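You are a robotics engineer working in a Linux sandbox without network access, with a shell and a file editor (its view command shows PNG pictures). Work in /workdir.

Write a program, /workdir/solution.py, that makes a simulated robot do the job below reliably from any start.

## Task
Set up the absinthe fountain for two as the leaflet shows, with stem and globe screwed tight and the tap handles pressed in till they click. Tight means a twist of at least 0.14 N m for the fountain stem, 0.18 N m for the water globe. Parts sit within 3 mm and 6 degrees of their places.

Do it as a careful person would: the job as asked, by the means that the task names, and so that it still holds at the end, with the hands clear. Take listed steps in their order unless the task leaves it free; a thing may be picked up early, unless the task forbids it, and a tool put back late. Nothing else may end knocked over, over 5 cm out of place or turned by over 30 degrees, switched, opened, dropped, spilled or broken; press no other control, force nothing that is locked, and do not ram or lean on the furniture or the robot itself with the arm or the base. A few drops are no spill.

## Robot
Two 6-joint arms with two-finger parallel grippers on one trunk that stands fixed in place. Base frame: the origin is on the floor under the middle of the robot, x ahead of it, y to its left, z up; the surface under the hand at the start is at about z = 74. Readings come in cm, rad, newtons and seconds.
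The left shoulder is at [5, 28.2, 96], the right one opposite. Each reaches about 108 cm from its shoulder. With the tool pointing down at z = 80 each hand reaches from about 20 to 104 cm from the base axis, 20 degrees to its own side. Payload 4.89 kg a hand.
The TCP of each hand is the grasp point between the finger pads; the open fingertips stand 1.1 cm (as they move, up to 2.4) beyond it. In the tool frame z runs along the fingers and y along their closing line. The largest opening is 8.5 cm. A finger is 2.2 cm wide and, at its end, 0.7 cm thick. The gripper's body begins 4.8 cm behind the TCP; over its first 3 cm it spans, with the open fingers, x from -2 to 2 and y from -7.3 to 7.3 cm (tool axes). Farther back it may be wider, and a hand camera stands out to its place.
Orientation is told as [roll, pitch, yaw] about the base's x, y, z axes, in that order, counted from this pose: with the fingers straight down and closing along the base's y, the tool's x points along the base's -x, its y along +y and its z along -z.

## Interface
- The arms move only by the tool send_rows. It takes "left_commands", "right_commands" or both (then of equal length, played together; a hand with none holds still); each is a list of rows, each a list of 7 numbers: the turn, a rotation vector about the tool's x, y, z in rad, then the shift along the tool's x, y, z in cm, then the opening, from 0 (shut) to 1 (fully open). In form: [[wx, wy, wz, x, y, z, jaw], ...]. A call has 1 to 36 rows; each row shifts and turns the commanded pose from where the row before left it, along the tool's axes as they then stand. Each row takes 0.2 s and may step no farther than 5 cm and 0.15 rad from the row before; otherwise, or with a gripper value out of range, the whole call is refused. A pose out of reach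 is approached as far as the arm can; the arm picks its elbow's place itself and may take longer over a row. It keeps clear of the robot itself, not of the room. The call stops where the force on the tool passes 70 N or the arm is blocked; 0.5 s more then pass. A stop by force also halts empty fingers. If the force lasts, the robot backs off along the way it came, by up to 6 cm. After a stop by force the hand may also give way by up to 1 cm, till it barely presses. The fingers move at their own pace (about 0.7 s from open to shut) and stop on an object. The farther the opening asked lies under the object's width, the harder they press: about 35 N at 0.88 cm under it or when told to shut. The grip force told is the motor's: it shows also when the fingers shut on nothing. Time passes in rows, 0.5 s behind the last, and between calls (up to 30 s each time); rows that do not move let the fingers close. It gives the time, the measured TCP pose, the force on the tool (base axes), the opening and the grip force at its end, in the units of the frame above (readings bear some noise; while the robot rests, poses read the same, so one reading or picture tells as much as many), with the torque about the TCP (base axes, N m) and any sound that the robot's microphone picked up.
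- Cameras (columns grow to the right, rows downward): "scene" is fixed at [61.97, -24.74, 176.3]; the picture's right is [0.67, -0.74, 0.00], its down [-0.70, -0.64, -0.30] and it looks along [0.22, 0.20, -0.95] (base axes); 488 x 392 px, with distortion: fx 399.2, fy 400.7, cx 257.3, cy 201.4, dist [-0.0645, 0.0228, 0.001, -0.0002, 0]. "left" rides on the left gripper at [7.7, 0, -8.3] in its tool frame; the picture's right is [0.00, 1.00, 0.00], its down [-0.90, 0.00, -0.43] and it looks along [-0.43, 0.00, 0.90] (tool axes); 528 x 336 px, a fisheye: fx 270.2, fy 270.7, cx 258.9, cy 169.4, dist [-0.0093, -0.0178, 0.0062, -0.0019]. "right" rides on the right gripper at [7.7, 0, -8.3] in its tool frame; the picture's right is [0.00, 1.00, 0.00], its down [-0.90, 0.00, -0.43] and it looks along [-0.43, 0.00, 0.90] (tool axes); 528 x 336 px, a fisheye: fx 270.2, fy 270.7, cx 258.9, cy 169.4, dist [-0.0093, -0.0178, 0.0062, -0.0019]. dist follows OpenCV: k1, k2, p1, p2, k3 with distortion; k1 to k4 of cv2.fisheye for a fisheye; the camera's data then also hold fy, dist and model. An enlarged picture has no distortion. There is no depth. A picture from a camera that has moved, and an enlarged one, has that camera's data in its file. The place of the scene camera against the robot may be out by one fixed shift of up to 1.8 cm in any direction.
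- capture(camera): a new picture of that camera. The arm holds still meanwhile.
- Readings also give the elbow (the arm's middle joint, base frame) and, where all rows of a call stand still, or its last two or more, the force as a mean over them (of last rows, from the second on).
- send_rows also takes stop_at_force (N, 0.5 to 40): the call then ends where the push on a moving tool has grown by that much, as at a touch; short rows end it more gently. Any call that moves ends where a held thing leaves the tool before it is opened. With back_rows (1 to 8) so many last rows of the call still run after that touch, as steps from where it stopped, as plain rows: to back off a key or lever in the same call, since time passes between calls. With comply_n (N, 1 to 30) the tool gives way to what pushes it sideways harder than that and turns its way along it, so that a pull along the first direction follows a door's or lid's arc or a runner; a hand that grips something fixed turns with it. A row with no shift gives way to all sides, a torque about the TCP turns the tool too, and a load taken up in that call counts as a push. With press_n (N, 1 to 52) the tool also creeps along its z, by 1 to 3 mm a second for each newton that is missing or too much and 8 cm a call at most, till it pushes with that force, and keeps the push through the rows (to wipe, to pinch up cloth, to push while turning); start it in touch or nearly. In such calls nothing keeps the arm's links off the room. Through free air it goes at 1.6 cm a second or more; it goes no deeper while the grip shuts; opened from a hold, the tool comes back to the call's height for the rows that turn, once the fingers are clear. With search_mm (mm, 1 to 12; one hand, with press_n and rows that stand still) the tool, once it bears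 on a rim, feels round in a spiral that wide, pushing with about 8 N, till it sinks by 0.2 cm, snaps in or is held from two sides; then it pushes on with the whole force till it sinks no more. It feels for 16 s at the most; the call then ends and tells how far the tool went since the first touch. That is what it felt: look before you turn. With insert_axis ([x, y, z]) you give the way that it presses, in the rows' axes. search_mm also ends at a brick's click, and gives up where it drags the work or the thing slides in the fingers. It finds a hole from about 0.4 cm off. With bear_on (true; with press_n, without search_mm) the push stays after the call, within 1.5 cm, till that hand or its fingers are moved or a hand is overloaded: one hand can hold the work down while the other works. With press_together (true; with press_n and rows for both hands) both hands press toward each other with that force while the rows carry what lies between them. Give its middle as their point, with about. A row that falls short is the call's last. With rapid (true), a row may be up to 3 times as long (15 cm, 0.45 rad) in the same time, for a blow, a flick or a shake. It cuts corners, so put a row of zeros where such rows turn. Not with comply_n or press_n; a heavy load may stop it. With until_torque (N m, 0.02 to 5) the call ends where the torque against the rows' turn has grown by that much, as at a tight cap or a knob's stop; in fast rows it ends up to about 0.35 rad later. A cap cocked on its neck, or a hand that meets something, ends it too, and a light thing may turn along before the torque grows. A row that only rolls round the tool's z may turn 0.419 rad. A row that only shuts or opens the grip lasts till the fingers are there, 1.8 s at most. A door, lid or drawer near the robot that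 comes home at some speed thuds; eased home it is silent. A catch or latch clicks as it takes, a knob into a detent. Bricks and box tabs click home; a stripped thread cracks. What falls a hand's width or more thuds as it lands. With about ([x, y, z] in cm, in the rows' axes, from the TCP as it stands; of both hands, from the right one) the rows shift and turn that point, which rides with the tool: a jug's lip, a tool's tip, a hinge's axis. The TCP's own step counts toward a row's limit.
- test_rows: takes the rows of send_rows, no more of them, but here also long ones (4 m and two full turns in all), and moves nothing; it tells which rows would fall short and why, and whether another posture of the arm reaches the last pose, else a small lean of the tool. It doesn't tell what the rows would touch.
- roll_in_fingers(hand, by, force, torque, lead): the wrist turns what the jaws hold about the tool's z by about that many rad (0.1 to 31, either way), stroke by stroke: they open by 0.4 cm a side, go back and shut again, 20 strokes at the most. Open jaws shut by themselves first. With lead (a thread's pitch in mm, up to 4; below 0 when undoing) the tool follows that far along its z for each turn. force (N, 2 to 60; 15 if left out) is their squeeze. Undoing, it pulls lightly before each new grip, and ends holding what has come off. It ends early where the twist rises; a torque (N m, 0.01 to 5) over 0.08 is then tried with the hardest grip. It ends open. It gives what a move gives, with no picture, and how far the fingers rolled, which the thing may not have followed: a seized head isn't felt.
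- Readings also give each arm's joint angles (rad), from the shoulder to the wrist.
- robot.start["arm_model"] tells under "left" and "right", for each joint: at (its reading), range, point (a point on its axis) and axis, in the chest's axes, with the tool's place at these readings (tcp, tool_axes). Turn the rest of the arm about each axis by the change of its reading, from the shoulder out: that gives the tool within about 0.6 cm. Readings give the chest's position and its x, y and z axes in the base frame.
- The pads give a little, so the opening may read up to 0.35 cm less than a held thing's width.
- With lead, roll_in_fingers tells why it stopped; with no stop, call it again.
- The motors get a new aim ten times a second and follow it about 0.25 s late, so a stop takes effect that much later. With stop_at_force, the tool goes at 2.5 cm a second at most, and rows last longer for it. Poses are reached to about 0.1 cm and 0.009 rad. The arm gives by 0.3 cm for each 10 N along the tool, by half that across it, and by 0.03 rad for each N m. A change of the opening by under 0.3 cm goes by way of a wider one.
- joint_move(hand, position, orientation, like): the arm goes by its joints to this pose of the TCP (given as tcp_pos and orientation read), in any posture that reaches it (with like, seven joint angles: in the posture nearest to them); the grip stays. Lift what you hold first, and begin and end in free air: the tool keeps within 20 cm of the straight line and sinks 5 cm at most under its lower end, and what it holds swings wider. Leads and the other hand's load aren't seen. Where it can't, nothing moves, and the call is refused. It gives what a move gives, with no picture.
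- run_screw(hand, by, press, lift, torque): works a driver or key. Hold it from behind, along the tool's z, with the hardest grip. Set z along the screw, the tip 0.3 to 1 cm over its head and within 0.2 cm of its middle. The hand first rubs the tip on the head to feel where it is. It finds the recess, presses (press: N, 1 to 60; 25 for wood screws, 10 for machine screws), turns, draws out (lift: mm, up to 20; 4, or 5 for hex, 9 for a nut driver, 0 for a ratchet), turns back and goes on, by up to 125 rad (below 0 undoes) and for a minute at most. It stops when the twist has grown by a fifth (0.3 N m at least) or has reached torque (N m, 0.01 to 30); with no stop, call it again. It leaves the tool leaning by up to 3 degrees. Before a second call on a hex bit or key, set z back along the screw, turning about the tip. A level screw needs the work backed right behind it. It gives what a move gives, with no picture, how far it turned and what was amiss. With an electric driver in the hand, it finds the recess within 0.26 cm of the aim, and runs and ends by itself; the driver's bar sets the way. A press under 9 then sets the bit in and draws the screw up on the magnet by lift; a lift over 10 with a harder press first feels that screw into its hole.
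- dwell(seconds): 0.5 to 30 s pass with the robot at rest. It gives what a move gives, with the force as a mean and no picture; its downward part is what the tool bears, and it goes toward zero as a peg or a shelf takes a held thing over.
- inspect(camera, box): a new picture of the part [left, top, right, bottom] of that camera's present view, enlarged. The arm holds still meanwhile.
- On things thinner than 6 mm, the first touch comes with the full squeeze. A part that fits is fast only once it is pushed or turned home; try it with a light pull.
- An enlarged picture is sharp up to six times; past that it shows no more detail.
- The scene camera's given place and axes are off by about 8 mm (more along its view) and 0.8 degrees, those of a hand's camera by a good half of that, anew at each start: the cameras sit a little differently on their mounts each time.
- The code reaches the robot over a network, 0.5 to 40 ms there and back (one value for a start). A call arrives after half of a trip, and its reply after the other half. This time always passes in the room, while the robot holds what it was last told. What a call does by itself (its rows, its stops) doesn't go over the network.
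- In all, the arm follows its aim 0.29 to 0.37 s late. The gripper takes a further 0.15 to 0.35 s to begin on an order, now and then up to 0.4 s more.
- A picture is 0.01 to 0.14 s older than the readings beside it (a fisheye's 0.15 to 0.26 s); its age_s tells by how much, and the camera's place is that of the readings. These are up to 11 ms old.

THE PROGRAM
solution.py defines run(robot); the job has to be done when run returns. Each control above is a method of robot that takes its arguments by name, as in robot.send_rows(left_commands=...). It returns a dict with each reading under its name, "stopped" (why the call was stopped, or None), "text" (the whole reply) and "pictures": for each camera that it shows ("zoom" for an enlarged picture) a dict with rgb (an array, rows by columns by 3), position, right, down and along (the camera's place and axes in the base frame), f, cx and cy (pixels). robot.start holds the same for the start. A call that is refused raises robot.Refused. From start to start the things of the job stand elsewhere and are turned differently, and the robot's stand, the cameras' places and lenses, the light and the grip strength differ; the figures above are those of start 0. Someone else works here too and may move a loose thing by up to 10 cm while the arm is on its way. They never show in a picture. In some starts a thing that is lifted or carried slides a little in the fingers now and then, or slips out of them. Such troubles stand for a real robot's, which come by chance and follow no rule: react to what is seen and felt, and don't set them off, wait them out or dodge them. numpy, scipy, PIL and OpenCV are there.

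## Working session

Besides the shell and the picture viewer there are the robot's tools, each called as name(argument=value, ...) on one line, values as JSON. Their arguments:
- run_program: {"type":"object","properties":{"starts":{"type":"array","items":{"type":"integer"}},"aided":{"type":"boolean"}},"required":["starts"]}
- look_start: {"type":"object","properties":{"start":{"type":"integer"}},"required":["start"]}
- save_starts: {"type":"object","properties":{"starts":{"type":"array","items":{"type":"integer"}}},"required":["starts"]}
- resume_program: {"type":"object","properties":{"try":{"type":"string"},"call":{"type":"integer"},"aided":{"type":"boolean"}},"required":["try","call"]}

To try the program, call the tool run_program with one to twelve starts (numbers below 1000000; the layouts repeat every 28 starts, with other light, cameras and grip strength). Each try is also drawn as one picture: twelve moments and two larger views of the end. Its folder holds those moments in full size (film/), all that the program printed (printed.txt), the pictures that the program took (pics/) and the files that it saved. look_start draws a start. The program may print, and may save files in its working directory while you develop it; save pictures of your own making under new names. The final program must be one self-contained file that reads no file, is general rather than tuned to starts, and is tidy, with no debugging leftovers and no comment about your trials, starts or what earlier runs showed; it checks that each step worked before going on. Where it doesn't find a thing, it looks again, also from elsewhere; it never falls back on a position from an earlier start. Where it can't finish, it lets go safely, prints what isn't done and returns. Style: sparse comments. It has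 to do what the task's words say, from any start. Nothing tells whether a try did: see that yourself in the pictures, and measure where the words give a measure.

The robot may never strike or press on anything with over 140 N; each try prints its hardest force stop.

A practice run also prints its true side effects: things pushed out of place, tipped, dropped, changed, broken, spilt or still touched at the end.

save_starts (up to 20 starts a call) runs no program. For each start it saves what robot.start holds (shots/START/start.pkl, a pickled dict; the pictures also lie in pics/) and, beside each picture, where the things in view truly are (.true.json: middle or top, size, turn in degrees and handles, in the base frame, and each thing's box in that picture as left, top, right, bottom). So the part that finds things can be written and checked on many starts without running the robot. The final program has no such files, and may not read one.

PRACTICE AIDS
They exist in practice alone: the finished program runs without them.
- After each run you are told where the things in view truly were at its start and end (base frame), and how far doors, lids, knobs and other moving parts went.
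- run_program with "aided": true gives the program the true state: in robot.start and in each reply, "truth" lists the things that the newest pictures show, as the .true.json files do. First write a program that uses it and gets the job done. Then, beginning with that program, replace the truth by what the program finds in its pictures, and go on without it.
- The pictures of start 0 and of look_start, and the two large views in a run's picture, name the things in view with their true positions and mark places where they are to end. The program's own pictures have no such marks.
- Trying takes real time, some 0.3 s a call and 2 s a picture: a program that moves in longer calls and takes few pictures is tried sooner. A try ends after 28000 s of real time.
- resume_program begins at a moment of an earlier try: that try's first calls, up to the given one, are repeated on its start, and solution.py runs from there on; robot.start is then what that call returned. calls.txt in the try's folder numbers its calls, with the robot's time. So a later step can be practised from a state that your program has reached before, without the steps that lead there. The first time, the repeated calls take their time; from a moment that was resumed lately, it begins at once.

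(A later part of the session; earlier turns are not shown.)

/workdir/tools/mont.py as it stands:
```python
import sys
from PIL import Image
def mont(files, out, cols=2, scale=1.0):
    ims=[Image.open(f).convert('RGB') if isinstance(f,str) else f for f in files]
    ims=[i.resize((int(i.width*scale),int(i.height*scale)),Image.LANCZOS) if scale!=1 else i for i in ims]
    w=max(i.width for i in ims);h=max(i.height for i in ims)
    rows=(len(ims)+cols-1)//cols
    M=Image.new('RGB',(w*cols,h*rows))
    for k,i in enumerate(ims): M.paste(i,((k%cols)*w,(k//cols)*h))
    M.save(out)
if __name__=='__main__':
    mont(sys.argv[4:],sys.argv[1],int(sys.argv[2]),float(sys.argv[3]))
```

```bash
cd /workdir; cat tools/dev.py; cat tools/mk.sh; cat tools/ex7.py; ls tools; cat /tmp/ed.py
```

```text
import pickle,sys,glob,json
from PIL import Image,ImageDraw
sys.path.insert(0,'/workdir/tools')
from mont import mont
for _f in sorted(glob.glob('/workdir/src/*.py')): exec(compile(open(_f).read(),_f,'exec'))
np.set_printoptions(precision=3,suppress=True,linewidth=160)
def loadlog(run):
    L=pickle.load(open(f'/workdir/runs/{run}/log.pkl','rb'))
    return [View(e['pic'],e['cam'],e['tool']) for e in L]
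def rectify(v,origin,ex,ey,xr,yr,res,grid=1.0):
    xs=np.arange(xr[0],xr[1],res); ys=np.arange(yr[1],yr[0],-res)
    P=np.array(origin)+xs[None,:,None]*np.array(ex)+ys[:,None,None]*np.array(ey)
    uv=v.project(P).astype(np.float32)
    im=Image.fromarray(cv2.remap(v.rgb,uv[...,0],uv[...,1],cv2.INTER_CUBIC))
    d=ImageDraw.Draw(im,'RGBA')
    if grid:
        for x in np.arange(math.ceil(xr[0]/grid)*grid,xr[1],grid):
            px=(x-xr[0])/res; d.line([px,0,px,im.height],fill=(255,0,255,70)); d.text((px+2,2),f'{x:g}',fill=(255,0,0))
        for y in np.arange(math.ceil(yr[0]/grid)*grid,yr[1],grid):
            py=(yr[1]-y)/res; d.line([0,py,im.width,py],fill=(255,0,255,70)); d.text((2,py-10),f'{y:g}',fill=(255,0,0))
    return im
def side(v,foot,xr,yr,res,grid=0.5):
    d=np.array(foot)-v.T[:3,3]; d[2]=0; d=unit(d)
    return rectify(v,foot,np.cross(d,UP),UP,xr,yr,res,grid)
import time
KIND={'fountain base':'base','fountain stem':'stem','tap crossbar':'bar','tap handle':'handle','water globe':'globe','ice basket':'basket','fountain lid':'lid','absinthe glass':'glass','slotted spoon':'spoon','sugar cube':'sugar','peg board':'board','drying block':'drying block','spoon rest':'spoon rest','leaflet':'leaflet'}
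def overlay(world,v,things=None,scale=1,flip=True,crop=None):
    im=Image.fromarray(v.rgb).resize((int(v.size[0]*scale),int(v.size[1]*scale)),Image.BICUBIC); d=ImageDraw.Draw(im)
    for t in (world.things if things is None else things):
        P,_=outline(world,v,t)
        for u in (v.project(apply(t.T,P))+0.5)*scale: d.rectangle([u[0]-.5,u[1]-.5,u[0]+.5,u[1]+.5],fill=(255,0,255))
    if crop is not None:
        uv=(v.project(apply(crop.T,crop.shape.skin))+.5)*scale; c=(uv.min(0)+uv.max(0))/2; h=0.62*np.ptp(uv,axis=0).max()
        im=im.crop([*(c-h),*(c+h)]).resize((400,400),Image.BICUBIC)
    return im.rotate(180) if flip and v.T[2,1]>0 else im
def err(s,t):
    from truth import things
    c=[u for u in things(s) if KIND[u['name']]==t.kind]
    if not c: return None
    u=min(c,key=lambda u:norm(u['centre']-t.middle()))
    dy=math.degrees(wrap(yaw_of(t.T)-rad(u['yaw']),2*math.pi/t.shape.turns)) if t.shape.turns else 0
    return np.r_[t.middle()-u['centre'],dy]
def loadpk(run):
    V=[]
    with open(glob.glob(f'/workdir/runs/{run}/log.pk')[0],'rb') as f:
        while True:
            try: e=pickle.load(f)
            except EOFError: break
            v=View(e['pic'],e['cam'],e['tool']); v.opening,v.others,v.T,v.e=e['opening'],[np.r_[o[0],o[1]][None] if isinstance(o,tuple) else o for o in e['others']],e['T'],e; V.append(v)
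    return V
def world_of(v):
    w=World(); w.table=v.e['table']; w.things=[Thing(k,T) for k,T in v.e['things']]; return w
def plain(v,tag=''):
    im=Image.fromarray(v.rgb); im=im.rotate(180) if v.T[2,1]>0 else im
    ImageDraw.Draw(im).text((3,3),str(tag),fill=(255,0,255)); return im
def entry(run,call):
    with open(f'/workdir/runs/{run}/log.pk','rb') as f:
        while True:
            e=pickle.load(f)
            if e['call']>=call: return e
def world_at(run,call):
    e=entry(run,call); w=World(); w.table=e['table']; w.things=[Thing(k,T) for k,T in e['things']]
    for h,a in w.arms.items(): a.T=a.aim=home(h)
    return w
def why(w,hand,T,opening,near,skip=()):
    q=joints_for(hand,T); Tt,arm=arm_at(hand,q); b=gripper_balls(opening)
    P=np.vstack([apply(T,b[:,:3]),arm[0]]); r=np.r_[b[:,3]+np.where(np.arange(len(b))<PAD_BALLS,.05,.2),ARM_RADII+1]; out=[]
    for t in w.things:
        if t in skip: continue
        d=t.distance(P,r+3)-r
        if t in near: d=d*np.where(np.arange(len(d))<PAD_BALLS,20,2)
        out.append((round(float(d.min()),1),t.kind,int(d.argmin())))
    d=(P[:,2]-74-r)*np.where(np.arange(len(r))<PAD_BALLS,20,2); out.append((round(float(d.min()),1),'table',int(d.argmin())))
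    out.append((round(float(w.slack(hand,q,opening,skip,near=near)[0]),1),'~all',-1))
    return min(out)
def explain(w,t,T=None,rise=LIFT):
    T=t.T if T is None else T; S=Stances(w,t,T,rise); old,t.T=t.T,T; near=w.touching(t); print(t.kind,t.middle().round(1),'axis',T[:3,2].round(2),'ok',np.isfinite(S.score).sum((1,2)))
    for hand in HANDS:
        line=''
        for gi,(hold,G,_) in enumerate(S.grips):
            q=joints_for(hand,S.tools[gi]); ks=np.flatnonzero(joint_room(q)>0.12)
            if len(ks): r=max((why(w,hand,S.tools[gi,j],hold.open,near),j) for j in ks); line+=f" {math.degrees(math.acos(-G[2,2])):.0f}{'f' if G[2,0]>1e-3 else ''}:{r[0][1]}{r[0][2]}={r[0][0]}"
        print('  ',hand,line)
    t.T=old; return S
def pics(run,idx):
    out={}
    with open(f'/workdir/runs/{run}/log.pk','rb') as f:
        for i in range(max(idx)+1):
            e=pickle.load(f)
            if i in idx:
                v=View(e['pic'],e['cam'],e['tool']); v.opening,v.others,v.T,v.e=e['opening'],e['others'],e['T'],e; out[i]=v
    return [out[i] for i in idx]
def sheet(ims,cols,out):
    w,h=max(i.width for i in ims),max(i.height for i in ims); im=Image.new('RGB',(w*cols,h*math.ceil(len(ims)/cols)))
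    for k,i in enumerate(ims): im.paste(i,((k%cols)*w,(k//cols)*h))
    im.save(f'/workdir/view/{out}.png')
#!/bin/bash
cd /workdir; cat src/*.py tools/ex5.py $1 > solution.py; python3 -m py_compile solution.py && wc -l solution.py

TWIST['stem']=(0.14,0.215)
traced('wind'); traced('turn_back',Job)
_nudge=nudge
def nudge(rig,hand,axis,turn):
    r=_nudge(rig,hand,axis,turn)
    if TAG[0]=='wind':
        t=rig.robot.capture(camera='scene').get('truth',[])
        dbg('NUDGE',f2(math.degrees(turn),1),f2(r),{u['name'].split()[-1]: u['yaw'] for u in t if u['name'].split()[-1] in ('base','stem','crossbar','globe')})
    return r
dev.py
dropplan.py
ex2.py
ex3.py
ex4.py
ex5.py
ex6.py
ex7.py
ex_head.py
fake.py
mk.sh
mkworlds.py
mont.py
moves.py
pl1.py
pl3.py
refine.py
score.py
sheet.py
st.py
sv.py
sv2.py
svcache.py
track.py
truth.py
worlds.pk
def sub(f,a,b,n=1):
    f='/workdir/src/'+f if '/' not in f else f
    s=open(f).read(); assert s.count(a)>=1,(f,a); assert n==0 or s.count(a)==n,(f,a,s.count(a)); open(f,'w').write(s.replace(a,b))
def cut(f,a,b,new):
    f='/workdir/src/'+f if '/' not in f else f
    s=open(f).read(); i=s.index(a); j=s.index(b,i) if b else len(s); open(f,'w').write(s[:i]+new+s[j:])
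```

```bash
cd /workdir; cat tools/ex5.py; cat /tmp/show.sh; cat /tmp/pk.py; cat /tmp/calls.py; ls runs/026_start32; grep -n "bar\|turn_back\|NUDGE" runs/026_start32/dbg.txt | tail -70 | cut -c1-220
```

```text
import pickle, time, json, traceback, os
def f2(a,n=2): return np.round(np.array(a,float),n).tolist()
TAG=['']; NPIC=[0]; VERB=[1]
KIND={'fountain base':'base','fountain stem':'stem','tap crossbar':'bar','tap handle':'handle','water globe':'globe','ice basket':'basket','fountain lid':'lid','absinthe glass':'glass','slotted spoon':'spoon','sugar cube':'sugar','peg board':'board','drying block':'drying block','spoon rest':'spoon rest','leaflet':'leaflet'}
DBG=open('dbg.txt','w',buffering=1); SPY=[]
def dbg(*a): print(f'[{SPY[0].n} {SPY[0].t:.0f}s]',*a,file=DBG)
T00=time.time()
class Spy:
    def __init__(s,robot): s.robot=robot; s.start=robot.start; s.truth=robot.start.get('truth',[]); s.n=0; s.t=0; s.Refused=robot.Refused; SPY[:]=[s]
    def __getattr__(s,name):
        f=getattr(s.robot,name)
        def call(**kw):
            r=f(**kw); s.n+=1; s.t=r.get('time',s.t)
            if 'truth' in r and name in('capture','inspect'): s.truth=r['truth']
            if name not in('capture','inspect'):
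                hands=[h for h in HANDS if h+'_commands' in kw] or [kw.get('hand','left')]; h=hands[0]
                opts={k:(f2(v) if isinstance(v,list) else v) for k,v in kw.items() if 'commands' not in k}
                extra=[l for l in r['text'].split('\n') if l and not l.startswith(('left','right','time','chest','truth','- ','Truth'))]
                dbg('  .',h[0],len(kw.get(h+'_commands',[])),opts or '',f2(r[h+'_tcp_pos']),'F',f2(r.get(h+'_mean force',r[h+'_ft_force']),1),'T',f2(r[h+'_ft_torque']),'w',r[h+'_gripper_width'],r[h+'_gripper_force'],r['stopped'] or '',' '.join(extra)[:260])
            return r
        return call
_view=Rig.view
def _logview(rig,camera,picture):
    v=_view(rig,camera,picture)
    if picture is not rig.robot.start['pictures'][camera]:
        pic={k:x for k,x in picture.items()}
        with open('log.pk','ab') as f:
            pickle.dump(dict(tag=TAG[0],cam=camera,pic=pic,tool=v.tool,opening=v.opening,others=v.others,truth=rig.robot.truth,T=v.T,call=rig.robot.n,
                table=rig.world.table,things=[(t.kind,t.T) for t in rig.world.things]),f)
        v.index=NPIC[0]; NPIC[0]+=1
    return v
Rig.view=_logview
def terr(t):
    c=[u for u in SPY[0].truth if KIND.get(u['name'])==t.kind]
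    if not c: return ''
    u=min(c,key=lambda u:norm(u['centre']-t.middle()))
    dy=math.degrees(wrap(yaw_of(t.T)-rad(u['yaw']),2*math.pi/t.shape.turns)) if t.shape.turns else 0
    return f"err {f2(t.middle()-u['centre'])} yaw {dy:.0f} tilt {math.degrees(tilt_of(t.T)):.1f}/{u['tilt']}"
_fit=fit
def fit(world,views,thing,freedom,widest,frame=None):
    T=thing.T; m=thing.middle(); s=_fit(world,views,thing,freedom,widest,frame)
    if len(views)<4: dbg('fit',thing.kind,[v.index for v in views],f'share {s:.2f} moved',f2(thing.middle()-m),f'{math.degrees(norm(rotvec((inv(T)@thing.T)[:3,:3]))):.1f}deg',terr(thing))
    return s
def traced(name,owner=None):
    f=globals()[name] if owner is None else getattr(owner,name)
    def g(*a,**k):
        P=[x for x in a if isinstance(x,Plan)]
        if P and name=='take':
            p=P[0]; G=inv(p.grip); dbg('PLAN',p.thing.kind,p.hand,f'pitch {math.degrees(math.acos(-G[2,2])):.0f}','flip' if G[2,0]>1e-3 else '','hold',f'rough{p.hold.width:.1f}' if p.hold.rough else (HOLDS[p.thing.kind]+FALLEN_HOLDS.get(p.thing.kind,[])).index(p.hold),p.final,'at',f2(p.thing.middle(),1),f'wall {time.time()-T00:.0f} cpu {time.process_time():.0f}')
        else: dbg('>',name)
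        TAG[0]=name
        r=f(*a,**k)
        if name in('bed','watch','screw','free_arc'): dbg('<',name,r if isinstance(r,bool) else f2(r,3))
        if name=='tighten': dbg('< twists',f2(a[4]))
        if name=='doubt': dbg('< DOUBT',a[1].kind,f2(a[1].middle(),1),terr(a[1]))
        if name=='check': dbg('< CHECK',a[1].kind,'seen',r,'done',a[1].done,'miss',f2(a[1].miss()[0]),f2(np.degrees(a[1].miss()[1]),1))
        if name=='survey':
            for t in a[0].world.things: dbg('   found',t.kind,f2(t.middle(),1),terr(t))
            dbg('   missing',a[0].world.missing)
        return r
    if owner is None: globals()[name]=g
    else: setattr(owner,name,g)
for _n in ('take','put','set_down','screw','press','watch','let_go','survey','bed','tighten','free_arc','put_aside','best_turn','search','check_base','measure_load'): traced(_n)
for _n in ('check','look_again','mend','review','doubt'): traced(_n,Job)
_advance=Job.advance; BAD=collections.Counter(); LIMIT=[5,2600]
def advance(job,whim):
    place=job.undone()[0]
    if job.rig.robot.t>LIMIT[1]:
        dbg('TIME CAP'); print('time cap; undone',[p.kind for p in job.undone()]); job.places=[p for p in job.places if p.done]; return
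    if BAD[place]>=LIMIT[0]:
        gone=[place]
        for p in job.places:
            if p.on in gone and not p.done and not (p.on.thing is not None and p.on.thing.placed): gone.append(p)
        print('dropped',[p.kind for p in gone]); dbg('DROPPED',[p.kind for p in gone])
        for p in gone:
            if p.thing is not None and p.thing.placed: p.done=True
            else: job.places.remove(p)
        job.world.missing.clear()
        return
    try: _advance(job,whim)
    except (Trouble,job.rig.robot.Refused) as e:
        BAD[place]+=1; dbg('TROUBLE',place.kind,e)
        if isinstance(e,Missing): BAD[place]=99; raise Trouble(str(e))
        raise
    except Exception as e:
        BAD[place]+=1; dbg('BUG',traceback.format_exc()); raise Trouble(f'BUG {e!r}')
Job.advance=advance
_run=run
def run(robot): _run(Spy(robot))
_search=search
def search(rig,kind,last):
    t=_search(rig,kind,last); dbg('< FOUND',kind,f2(t.middle(),1),terr(t)); return t
#!/bin/bash
# show.sh RUN_startN from to [f]
D=/workdir/runs/$1/dbg.txt
(if [ -z "$4" ]; then grep -v "\] fit " $D; else cat $D; fi) | awk -v a=$2 -v b=$3 '{n=substr($1,2)+0; if(n>=a&&n<=b) print}' | sed 's/stopped in row/S/; s/ (\(left\|right\) hand)://; s/the force on the tool changed by as much as was asked.*heard/.. heard/; s/the force on the tool changed.*//; s/the commanded pose.*heard/.. heard/; s/the commanded pose.*//; s/{.stop_at_force.: \([0-9.]*\)}/f\1/; s/{.until_torque.: \([0-9.]*\)}/t\1/; s/, / /g; s/  */ /g' | cut -c1-${W:-170}
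import re,sys,collections
R=collections.defaultdict(list)
for run in sys.argv[1:]:
    kind=None
    for l in open(f'/workdir/runs/{run}/dbg.txt'):
        m=re.search(r'PLAN (\w+)',l)
        if m: kind=m[1]
        if '> put\n' in l: R[kind].append(0)
        if '< bed' in l: R[kind][-1]+=1
for k,v in R.items(): print(k,v)
import sys
L=[l.split() for l in open(f'/workdir/runs/{sys.argv[1]}/calls.txt')]
a,b=int(sys.argv[2]),int(sys.argv[3])
prev=0;out=[]
for l in L:
    n,t,name=int(l[0]),float(l[1]),l[3]
    if a<=n<=b: out.append(f"{n}:{name[0]}{t-prev:.1f}")
    prev=t
    if n%20==0 and out: print(f'{t:.0f}',' '.join(out)); out=[]
print(' '.join(out))
calls.txt
dbg.txt
film
film.png
log.pk
pics
printed.txt
solution.py
644:[416 906s] > turn_back
663:[425 920s] NUDGE -1.9 0.22 {'base': 180.0, 'crossbar': 172.0, 'stem': -73.0, 'globe': -179.0}
665:[427 921s] NUDGE -1.9 0.24 {'base': 180.0, 'crossbar': 171.0, 'stem': -75.0, 'globe': 179.0}
667:[429 922s] NUDGE -1.9 0.36 {'base': 180.0, 'crossbar': 170.0, 'stem': -75.0, 'globe': 178.0}
683:[432 926s] fit bar [114, 115] share 0.46 moved [0.05, 0.02, -0.05] 2.4deg err [0.02, -0.15, 0.01] yaw 2 tilt 1.7/0
684:[432 926s] fit bar [114, 115] share 0.50 moved [-0.42, 0.02, -0.07] 3.2deg err [0.06, -0.14, -0.01] yaw 1 tilt 0.8/0
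685:[432 926s] fit bar [114, 115] share 0.44 moved [0.52, 0.02, -0.03] 2.2deg err [-0.01, -0.14, 0.03] yaw 4 tilt 2.4/0
686:[432 926s] fit bar [114, 115] share 0.42 moved [0.02, -0.45, 0.04] 4.3deg err [-0.0, -0.11, 0.1] yaw 0 tilt 1.7/0
687:[432 926s] fit bar [114, 115] share 0.34 moved [-0.27, -0.03, 0.26] 3.1deg err [-0.3, -0.69, 0.33] yaw 1 tilt 0.6/0
688:[432 926s] fit bar [114, 115] share 0.27 moved [-0.07, 0.14, -0.2] 2.1deg err [-0.1, -0.03, 0.36] yaw 6 tilt 1.3/0
689:[432 926s] fit bar [114, 115] share 0.28 moved [0.18, -0.08, 0.16] 3.7deg err [0.15, -0.24, -0.28] yaw 2 tilt 2.7/0
690:[432 926s] fit bar [114, 115] share 0.23 moved [0.03, 0.06, 0.04] 0.2deg err [0.01, -0.11, 0.11] yaw 16 tilt 0.6/0
691:[432 926s] fit bar [114, 115] share 0.33 moved [0.03, 0.04, 0.01] 1.2deg err [0.01, -0.12, 0.08] yaw -7 tilt 1.7/0
692:[432 926s] fit bar [114, 115] share 0.36 moved [-0.44, -0.43, 0.03] 3.8deg err [0.03, -0.09, 0.1] yaw 1 tilt 1.4/0
693:[432 926s] fit bar [114, 115] share 0.22 moved [0.21, 0.1, -0.04] 2.3deg err [-0.31, -0.57, 0.02] yaw 7 tilt 0.9/0
694:[432 926s] fit bar [114, 115] share 0.16 moved [0.11, -0.26, 0.24] 4.1deg err [0.59, -0.92, 0.31] yaw 1 tilt 1.9/0
695:[432 926s] fit bar [114, 115] share 0.25 moved [0.32, -0.36, 0.02] 3.2deg err [-0.21, -0.02, 0.09] yaw 1 tilt 1.5/0
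696:[432 926s] < CHECK bar seen True done False miss [0.03, -0.04, 0.07] [1.0, 1.3, -8.0]
699:[434 928s] NUDGE 2.0 -0.29 {'base': 180.0, 'crossbar': 170.0, 'stem': -75.0, 'globe': 178.0}
701:[436 928s] NUDGE 2.0 -0.24 {'base': 180.0, 'crossbar': 172.0, 'stem': -73.0, 'globe': -180.0}
703:[438 929s] NUDGE 2.0 -0.24 {'base': 180.0, 'crossbar': 174.0, 'stem': -71.0, 'globe': -178.0}
705:[440 930s] NUDGE 2.0 -0.22 {'base': 180.0, 'crossbar': 176.0, 'stem': -69.0, 'globe': -176.0}
713:[444 936s] fit bar [116, 117] share 0.45 moved [-0.03, 0.06, -0.02] 2.1deg err [-0.01, -0.09, -0.0] yaw 2 tilt 1.9/0
714:[444 936s] fit bar [116, 117] share 0.39 moved [-0.45, 0.06, -0.03] 0.9deg err [0.07, -0.08, -0.02] yaw 4 tilt 2.2/0
715:[444 936s] fit bar [116, 117] share 0.46 moved [0.45, 0.06, -0.02] 2.1deg err [-0.02, -0.08, -0.0] yaw 2 tilt 1.8/0
716:[444 936s] fit bar [116, 117] share 0.51 moved [-0.01, -0.44, -0.02] 3.4deg err [0.02, -0.08, -0.01] yaw 1 tilt 0.9/0
717:[444 936s] < CHECK bar seen True done True miss [0.0, 0.0, 0.0] [0.0, 0.0, -2.0]
731:[454 952s] fit bar [122, 123] share 0.53 moved [-0.03, 0.03, 0.17] 1.7deg err [-0.03, -0.03, 0.08] yaw 1 tilt 0.9/0
732:[454 952s] < CHECK bar seen True done True miss [0.0, 0.0, 0.0] [0.0, 0.0, -3.5]
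743:[464 968s] fit bar [128, 129] share 0.54 moved [0.05, -0.07, 0.06] 0.3deg err [0.03, -0.08, 0.02] yaw 1 tilt 0.0/0
744:[464 968s] fit bar [128] share 0.56 moved [0.01, 0.02, 0.03] 0.0deg err [0.04, -0.06, 0.05] yaw 1 tilt 0.0/0
745:[464 968s] fit bar [129] share 0.51 moved [0.01, 0.03, -0.06] 0.0deg err [0.04, -0.05, -0.04] yaw 1 tilt 0.0/0
1309:[757 1507s] fit bar [237, 238] share 0.52 moved [-0.13, 0.16, 0.04] 0.1deg err [0.01, -0.01, 0.05] yaw 0 tilt 0.1/0
1310:[757 1507s] < CHECK bar seen True done True miss [0.0, 0.0, 0.0] [0.0, 0.0, -3.7]
1312:[759 1507s] fit bar [239, 240] share 0.44 moved [-0.12, 0.14, 0.04] 0.0deg err [0.03, -0.03, 0.06] yaw 0 tilt 0.0/0
1313:[759 1507s] fit bar [239, 240] share 0.21 moved [-0.12, 0.1, -0.01] 0.3deg err [0.36, -0.3, 0.01] yaw 1 tilt 0.0/0
1314:[759 1507s] fit bar [239, 240] share 0.44 moved [0.18, -0.08, 0.04] 0.1deg err [-0.0, -0.02, 0.06] yaw 0 tilt 0.0/0
1315:[759 1507s] fit bar [239, 240] share 0.40 moved [-0.24, -0.15, 0.03] 0.0deg err [0.14, 0.01, 0.05] yaw 0 tilt 0.0/0
1316:[759 1507s] fit bar [239, 240] share 0.11 moved [0.16, 0.07, 0.0] 0.0deg err [0.07, -0.43, 0.02] yaw 0 tilt 0.0/0
1317:[759 1507s] fit bar [239, 240] share 0.39 moved [-0.54, 0.08, 0.03] 0.0deg err [0.17, 0.0, 0.05] yaw 0 tilt 0.0/0
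1318:[759 1507s] fit bar [239, 240] share 0.38 moved [0.38, 0.22, 0.02] 0.1deg err [-0.03, -0.05, 0.03] yaw 0 tilt 0.0/0
1319:[759 1507s] fit bar [239, 240] share 0.13 moved [0.05, 0.04, 0.01] 0.5deg err [0.29, -0.69, 0.02] yaw -0 tilt 0.0/0
1320:[759 1507s] fit bar [239, 240] share 0.38 moved [0.08, -0.35, 0.03] 0.1deg err [0.13, 0.03, 0.05] yaw 0 tilt 0.0/0
1321:[759 1507s] fit bar [239] share 0.50 moved [-0.02, -0.02, -0.01] 0.0deg err [0.01, -0.05, 0.05] yaw 0 tilt 0.0/0
1322:[759 1507s] fit bar [240] share 0.50 moved [0.05, 0.02, 0.06] 0.0deg err [0.08, -0.01, 0.12] yaw 0 tilt 0.0/0
1338:[761 1507s] fit bar [241, 242] share 0.45 moved [-0.11, 0.16, 0.05] 0.0deg err [0.04, -0.01, 0.06] yaw 0 tilt 0.0/0
1339:[761 1507s] fit bar [241, 242] share 0.22 moved [-0.08, 0.1, -0.0] 0.4deg err [0.39, -0.3, 0.01] yaw 1 tilt 0.0/0
1340:[761 1507s] fit bar [241, 242] share 0.46 moved [0.19, -0.06, 0.05] 0.1deg err [0.01, -0.0, 0.07] yaw 0 tilt 0.0/0
1341:[761 1507s] fit bar [241, 242] share 0.42 moved [-0.25, -0.14, 0.04] 0.0deg err [0.13, 0.02, 0.05] yaw 0 tilt 0.0/0
1342:[761 1507s] fit bar [241, 242] share 0.10 moved [0.16, 0.0, 0.01] 0.3deg err [0.08, -0.49, 0.02] yaw 0 tilt 0.0/0
1343:[761 1507s] fit bar [241, 242] share 0.41 moved [-0.55, 0.09, 0.04] 0.1deg err [0.16, 0.01, 0.05] yaw 0 tilt 0.0/0
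1344:[761 1507s] fit bar [241, 242] share 0.25 moved [0.25, 0.19, 0.01] 0.0deg err [-0.16, -0.08, 0.02] yaw 0 tilt 0.0/0
1345:[761 1507s] fit bar [241, 242] share 0.13 moved [0.02, 0.05, 0.01] 0.5deg err [0.26, -0.68, 0.02] yaw -0 tilt 0.0/0
1346:[761 1507s] fit bar [241, 242] share 0.41 moved [0.06, -0.35, 0.04] 0.0deg err [0.11, 0.04, 0.05] yaw 0 tilt 0.0/0
1347:[761 1507s] fit bar [241] share 0.50 moved [-0.01, -0.02, -0.0] 0.0deg err [0.02, -0.03, 0.06] yaw 0 tilt 0.0/0
1348:[761 1507s] fit bar [242] share 0.52 moved [0.04, 0.02, 0.05] 0.0deg err [0.08, 0.01, 0.12] yaw 0 tilt 0.0/0
1352:[763 1507s] fit bar [243, 244] share 0.48 moved [-0.12, 0.16, 0.07] 0.1deg err [0.03, -0.01, 0.08] yaw 0 tilt 0.1/0
1353:[763 1507s] fit bar [243, 244] share 0.30 moved [-0.19, 0.21, -0.02] 0.0deg err [0.28, -0.19, -0.0] yaw 0 tilt 0.0/0
1354:[763 1507s] fit bar [243, 244] share 0.48 moved [0.18, -0.06, 0.07] 0.1deg err [-0.0, -0.01, 0.08] yaw 0 tilt 0.1/0
1355:[763 1507s] fit bar [243, 244] share 0.45 moved [-0.28, -0.14, 0.06] 0.1deg err [0.1, 0.01, 0.07] yaw 0 tilt 0.0/0
1356:[763 1507s] fit bar [243, 244] share 0.14 moved [0.3, -0.04, 0.01] 0.3deg err [0.21, -0.54, 0.02] yaw 1 tilt 0.0/0
1357:[763 1507s] fit bar [243, 244] share 0.45 moved [-0.59, 0.08, 0.06] 0.1deg err [0.12, 0.0, 0.07] yaw 0 tilt 0.0/0
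1358:[763 1507s] fit bar [243, 244] share 0.47 moved [0.38, 0.25, 0.07] 0.1deg err [-0.03, -0.01, 0.08] yaw 0 tilt 0.1/0
1359:[763 1507s] fit bar [243, 244] share 0.16 moved [0.08, 0.08, 0.02] 0.4deg err [0.32, -0.65, 0.03] yaw 0 tilt 0.0/0
1360:[763 1507s] fit bar [243, 244] share 0.44 moved [0.03, -0.36, 0.06] 0.0deg err [0.08, 0.03, 0.07] yaw 0 tilt 0.0/0
1361:[763 1507s] fit bar [243] share 0.51 moved [-0.02, -0.03, -0.0] 0.0deg err [0.0, -0.05, 0.08] yaw 0 tilt 0.1/0
1362:[763 1507s] fit bar [244] share 0.51 moved [0.04, 0.02, 0.05] 0.0deg err [0.07, 0.01, 0.13] yaw 0 tilt 0.1/0
1515:[787 1523s] fit bar [265, 266] share 0.59 moved [-0.13, 0.07, 0.04] 0.3deg err [0.01, -0.1, 0.06] yaw 1 tilt 0.1/0
1516:[787 1523s] fit bar [265] share 0.57 moved [0.02, -0.01, 0.0] 0.0deg err [0.03, -0.11, 0.06] yaw 1 tilt 0.1/0
1517:[787 1523s] fit bar [266] share 0.58 moved [-0.02, -0.03, 0.02] 0.0deg err [-0.01, -0.13, 0.08] yaw 1 tilt 0.1/0
```

```bash
cd /workdir; cat src/d_shapes.py | sed -n 1,240p
```

```text
# ---------------------------------------------------------------- shapes

def polygon_distance(P, corners):
    ex, ey = (np.vstack([corners[1:], corners[:1]]) - corners).T[..., None].astype(np.float32)
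    dx, dy = (P[:, k].astype(np.float32) - corners[:, k, None].astype(np.float32) for k in (0, 1))
    t = ((dx * ex + dy * ey) / (ex * ex + ey * ey)).clip(0, 1)
    d = np.sqrt(((dx - t * ex) ** 2 + (dy - t * ey) ** 2).min(0))
    crossed = ((dy < 0) != (dy < ey)) & ((dx * ey < dy * ex) == (ey > 0))
    return np.where(np.logical_xor.reduce(crossed), -d, d)


def along(path, step):
    """Evenly spread points on a polyline, with its directions there."""
    path = np.asarray(path, float)
    e = np.diff(path, axis=0)
    s = np.r_[0, np.cumsum(np.linalg.norm(e, axis=1))]
    n = max(1, round(s[-1] / step))
    at = (np.arange(n) + 0.5) * s[-1] / n
    k = np.searchsorted(s, at) - 1
    return path[k] + unit(e[k]) * (at - s[k])[:, None], unit(e[k])


def ring(r, z, step, x=0.0):
    a = np.linspace(0, 2 * math.pi, max(8, round(2 * math.pi * r / step)), endpoint=False)
    return np.c_[x + r * np.cos(a), r * np.sin(a), z + 0 * a], np.c_[-np.sin(a), np.cos(a), 0 * a]


def loop(corners, z):
    return [(x, y, z) for x, y in [*corners, corners[0]]]


def rectangle(x0, x1, y0, y1):
    return [(x0, y0), (x1, y0), (x1, y1), (x0, y1)]


def mirrored(half):
    return [(x, -y) for x, y in half] + half[::-1]


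class Lathe:
    """A profile of (radius, height) turned about z. rings: its sharp edges and markings."""

    def __init__(self, profile, rings=(), at=None):
        self.profile, self.rings = np.array(profile, float), rings
        self.at = np.eye(4) if at is None else at
        self.section = np.vstack([self.profile, self.profile[::-1] * [-1, 1]])
        r, (z0, z1) = self.profile[:, 0].max(), self.profile[[0, -1], 1]
        self.box = vec((-r, -r, z0), (r, r, z1))

    def distance(self, P):
        return polygon_distance(np.c_[np.hypot(P[:, 0], P[:, 1]), P[:, 2]], self.section)

    def skin(self, step):
        rz = np.vstack([along(self.profile, step)[0], self.profile[[0, self.profile[:, 0].argmax(), -1]]])
        return np.vstack([ring(r, z, step)[0] for r, z in rz])

    def edges(self, eye, step):
        out = [ring(r, z, step) for r, z in self.rings]
        rz, d = along(self.profile, step)
        with np.errstate(divide="ignore", invalid="ignore"):
            c = (d[:, 1] * rz[:, 0] - d[:, 0] * (rz[:, 1] - eye[2])) / (d[:, 1] * math.hypot(eye[0], eye[1]))
        keep = np.abs(c) < 0.97
        for sign in (1, -1):
            a = math.atan2(eye[1], eye[0]) + sign * np.arccos(c[keep])
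            out.append(tuple(np.c_[v[keep, 0] * np.cos(a), v[keep, 0] * np.sin(a), v[keep, 1]] for v in (rz, d)))
        return out


class Prism:
    """An outline drawn up along z."""

    def __init__(self, corners, z0, z1, at=None, edged=True):
        self.corners, self.z0, self.z1, self.edged = np.array(corners, float), z0, z1, edged
        self.at = np.eye(4) if at is None else at
        self.box = vec((*self.corners.min(0), z0), (*self.corners.max(0), z1))

    def distance(self, P):
        flat, high = polygon_distance(P, self.corners), np.maximum(self.z0 - P[:, 2], P[:, 2] - self.z1)
        return np.hypot(np.maximum(flat, 0), np.maximum(high, 0)) + np.minimum(np.maximum(flat, high), 0)

    def skin(self, step):
        levels = (self.z0, self.z1) if self.z1 - self.z0 > 0.3 else (self.z0,)
        return np.vstack([part for z in levels for part in (along(loop(self.corners, z), step)[0],
                                                           loop(self.corners, z))])

    def edges(self, eye, step):
        if not self.edged:
            return []
        if self.z1 - self.z0 < 0.15:
            return [along(loop(self.corners, (self.z0 + self.z1) / 2), step)]
        out = [along(loop(self.corners, z), step) for z in (self.z0, self.z1)]
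        if len(self.corners) == 4:
            out += [along([(x, y, self.z0), (x, y, self.z1)], step) for x, y in self.corners]
        return out


class Slab(Prism):
    """A box with edges rounded by r, so that only its outline shows."""

    def __init__(self, length, width, z0, z1, r):
        super().__init__(rectangle(-length / 2, length / 2, -width / 2, width / 2), z0, z1)
        self.r, self.middle, self.half = r, self.box.mean(0), np.ptp(self.box, axis=0) / 2 - r

    def distance(self, P):
        d = np.abs(P - self.middle) - self.half
        return np.linalg.norm(np.maximum(d, 0), axis=1) + np.minimum(d.max(1), 0) - self.r

    def edges(self, eye, step):
        out = []
        for k, a, b in itertools.product(range(3), (1, -1), (1, -1)):
            way, m, n = np.roll(np.eye(3), -k, 0) * [[1], [a], [b]]
            centre = self.middle + (m + n) * self.half
            side = unit(np.cross(way, eye - centre))
            if (side @ m) * (side @ n) > 0:
                centre = centre + self.r * np.sign(side @ m) * side
                out.append(along([centre - way * self.half, centre + way * self.half], step))
        return out


class Shape:
    """Solids and drawn lines. turns: how many turns about z look alike (0: all); core: where it plainly shows."""

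    def __init__(self, solids, lines=(), turns=1, step=0.5, core=None):
        self.solids, self.lines, self.turns, self.step, self.core = solids, lines, turns, step, core
        self.skins = [apply(s.at, s.skin(2.5 * step)) for s in solids]
        self.skin = np.vstack(self.skins)
        self.box = vec(self.skin.min(0), self.skin.max(0))
        self.middle = self.box.mean(0)
        self.radius = np.linalg.norm(self.skin - self.middle, axis=1).max()
        self.sketches = {}

    def distance(self, P, limit):
        """Signed distance from the surface; beyond limit only a lower bound."""
        best = np.full(len(P), np.inf)
        for s in self.solids:
            Q = s.at[:3, :3].T @ P.T - s.at[:3, :3].T @ s.at[:3, 3:]
            d = np.maximum(s.box[0, :, None] - Q, Q - s.box[1, :, None]).max(0)
            near = d < limit
            if near.any():
                d[near] = s.distance(Q[:, near].T)
            best = np.minimum(best, d)
        return best

    def edges(self, eye, step=None):
        """Points and directions of the edges and outlines that show from eye, in the shape's frame."""
        step = step or self.step
        parts = [along(line, step) for line in self.lines]
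        for s in self.solids:
            parts += [(apply(s.at, p), d @ s.at[:3, :3].T) for p, d in s.edges(apply(inv(s.at), eye), step)]
        P, D = np.vstack([p for p, _ in parts]), np.vstack([d for _, d in parts])
        ways = np.geomspace(0.12, min(2 * self.radius, 16), 14)
        probes = P[:, None] + unit(eye - P)[:, None] * ways[:, None]
        seen = (self.distance(probes.reshape(-1, 3), 0.01).reshape(len(P), -1) > -0.025).all(1)
        return P[seen], D[seen]


def rod(r, x0, x1, z):
    return Lathe([(r, x0), (r, x1)], at=pose((0, 0, z), rot([0, math.pi / 2, 0])))


def block(length, width, height, **more):
    return Shape([Prism(rectangle(-length / 2, length / 2, -width / 2, width / 2), 0, height)], **more)


def quarter(x, y, r, start):
    return [(x + r * math.cos(a), y + r * math.sin(a)) for a in np.linspace(start, start - math.pi / 2, 5)]


TABLE_Z = 74.0
COASTER_X, COASTER_Z, HUB_Z, HUB_STUD = 9.7, 1.82, 4.0, 1.2
STEM_Z, STEM_STUD = 15.1, 3.2
BAR_Z, SOCKET_X, PIN = 2.2, 6.4, 1.6
GLOBE_Z, BASKET_DEPTH, BASKET_Z, LID_PLUG = 13.5, 3.05, 3.9, 0.6
GLASS_Z, SPOON_Z, SPOON_OFFSET, SUGAR = 10.6, 0.2, 2.65, 1.6

SHAPES = {
    "table": Shape([
        Prism([(35, -53), (35, 53), (-35, 53), *quarter(-24, -42, 11, -math.pi / 2)[::-1]], -0.05, 0.05),
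    ], step=3),
    "base": Shape([
        Prism(mirrored(quarter(-11.8, 2.8, 2.7, math.pi) + quarter(9.5, 0.5, 5, math.pi / 2)), 0, 1.8),
        Lathe([(3.4, 1.8), (3.4, 2.18), (1.58, 3), (1.2, HUB_Z)], [(3.4, 2.18), (1.58, 3), (1.2, HUB_Z)]),
        Lathe([(0.37, HUB_Z), (0.37, HUB_Z + HUB_STUD)]),
        *[Lathe([(2.9, 1.8), (2.9, COASTER_Z)], [(2.9, COASTER_Z)], pose((x, 0, 0))) for x in (-COASTER_X, COASTER_X)],
    ], step=0.7),
    "stem": Shape([
        Lathe([(1.2, 0), (1.2, 1.4), (0.8, 2.2), (1.28, 5.1), (0.8, 9.3), (0.8, 10.2), (1.17, 10.8), (1.17, STEM_Z)],
              [(1.2, 0), (1.17, STEM_Z)]),
        Lathe([(0.37, STEM_Z), (0.37, STEM_Z + STEM_STUD)], [(0.3, STEM_Z + STEM_STUD)]),
    ], turns=0, step=0.4),
    "bar": Shape([
        Lathe([(1.8, 0), (1.8, BAR_Z)], [(1.8, 0), (1.8, BAR_Z), (0.46, BAR_Z)]),
        *[Lathe([(1, 0), (1, BAR_Z)], [(1, 0), (1, BAR_Z), (0.66, BAR_Z)], pose((x, 0, 0)))
          for x in (-SOCKET_X, SOCKET_X)],
        rod(0.49, -5.6, 5.6, 1.32), rod(0.36, 7.4, 9.5, 1.33), rod(0.36, -9.5, -7.4, 1.33),
        *[Lathe([(0.36, 0), (0.36, 1.2)], at=pose((x, 0, 0))) for x in (-COASTER_X, COASTER_X)],
    ], turns=2, step=0.4),
    "handle": Shape([
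        Lathe([(0.46, 0), (0.55, 0.15), (0.55, PIN)], [(0.46, 0)]),
        Lathe([(0.85, PIN), (0.85, 1.9), (0.4, 2.1)], [(0.85, PIN), (0.85, 1.9)]),
        Slab(2.56, 0.6, 2.15, 3.8, 0.21),
    ], turns=2, step=0.22),
    "globe": Shape([
        Lathe([(1.7, 0), (1.7, 1.75)], [(1.7, 0)]),
        Lathe([(1.7, 1.8), (3.57, 2.68), (4.1, 3.25), (4.65, 4.2), (5.07, 5.6), (5.1, 6.8), (4.85, 8.8), (4.1, 10),
               (2.8, 11.3), (2.8, 11.7)], [(5.08, 5.62), (5.12, 6.18)]),
        Lathe([(2.93, 11.7), (2.93, 13.42), (2.8, GLOBE_Z)], [(2.93, 11.7), (2.93, 13.42), (2.6, GLOBE_Z)]),
    ], turns=0, step=0.6, core=[(0, 0, 0.7), (2.8, 0, 12.5), (-2.8, 0, 12.5), (0, 2.8, 12.5), (0, -2.8, 12.5)]),
    "basket": Shape([
        Lathe([(2.45, 0), (2.45, BASKET_DEPTH)], [(2.45, 0)]),
        Lathe([(2.9, BASKET_DEPTH), (2.9, BASKET_Z)], [(2.9, BASKET_DEPTH), (2.9, BASKET_Z), (2.15, BASKET_Z)]),
    ], turns=0),
    "lid": Shape([
        Lathe([(2.1, 0), (2.1, LID_PLUG)]),
        Lathe([(2.9, LID_PLUG), (2.9, 0.9), (1, 1.9), (0.5, 2), (0.5, 2.4), (0.9, 2.7), (0.9, 3.6), (0.5, 4)],
              [(2.9, LID_PLUG), (2.9, 0.9), (0.9, 2.7), (0.9, 3.6), (0.5, 4)]),
    ], turns=0, step=0.4),
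    "glass": Shape([
        Lathe([(2.55, 0), (2.55, 0.3), (0.76, 0.95), (0.69, 1.85), (0.9, 2.5), (1.75, 3.55), (1.88, 4), (2.25, 7.2),
               (2.9, GLASS_Z)], [(2.55, 0), (2.9, GLASS_Z - 0.05)]),
    ], turns=0, core=[(0, 0, 2.5), (0, 0, 4), (2.4, 0, 9), (-2.4, 0, 9), (0, 2.4, 9), (0, -2.4, 9)]),
    "spoon": Shape([
        Prism(mirrored([(-6.95, 1), (-6.75, 1.45), (-6.25, 1.7), (-0.5, 1.7), (1, 0.58), (1.01, 0.39), (6.6, 0.63),
                        (6.96, 0.3)]), 0, SPOON_Z),
    ], [loop(rectangle(x, x + 1.2, y - 0.15, y + 0.15), SPOON_Z)
        for x, ys in ((-4.62, (-0.8, 0, 0.8)), (-2.82, (-0.8, 0, 0.8)), (-1.12, (-0.4, 0.4))) for y in ys], step=0.45),
    "sugar": block(SUGAR, SUGAR, SUGAR, turns=4, step=0.25),
    "board": Shape([Prism(rectangle(-10.5, 10.5, -5, 5), 0, 1.2)]
                   + [Lathe([(0.33, 1.2), (0.33, 2.2)], at=pose((x, 0, 0))) for x in (-6.5, 5)], step=1),
    "drying block": block(10.4, 4.8, 2, turns=2, step=0.7),
    "spoon rest": Shape([Prism(rectangle(x - 0.5, x + 0.5, -5.5, 5.5), 0, 1.2) for x in (-3.75, 3.75)]
                        + [Prism(rectangle(-3.25, 3.25, -1.3, 1.3), 0, 0.5)], turns=2, step=0.7),
    "leaflet": Shape([
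        Prism([(0, 0), (19.3, 0), (16, 26.5), (15.3, 26.5)], -21.4, 21.4, pose(R=vec((0, 0, 1), (1, 0, 0), (0, 1, 0))),
              edged=False),
    ], [[(-21, 0, 0), (21, 0, 0), (21, 15.3, 26.5), (-21, 15.3, 26.5), (-21, 0, 0)]], step=1.5,
        core=[(x, 0.577 * z, z) for z in (1, 9) for x in (-20, 20, 0, -10, 10)]),
}
```

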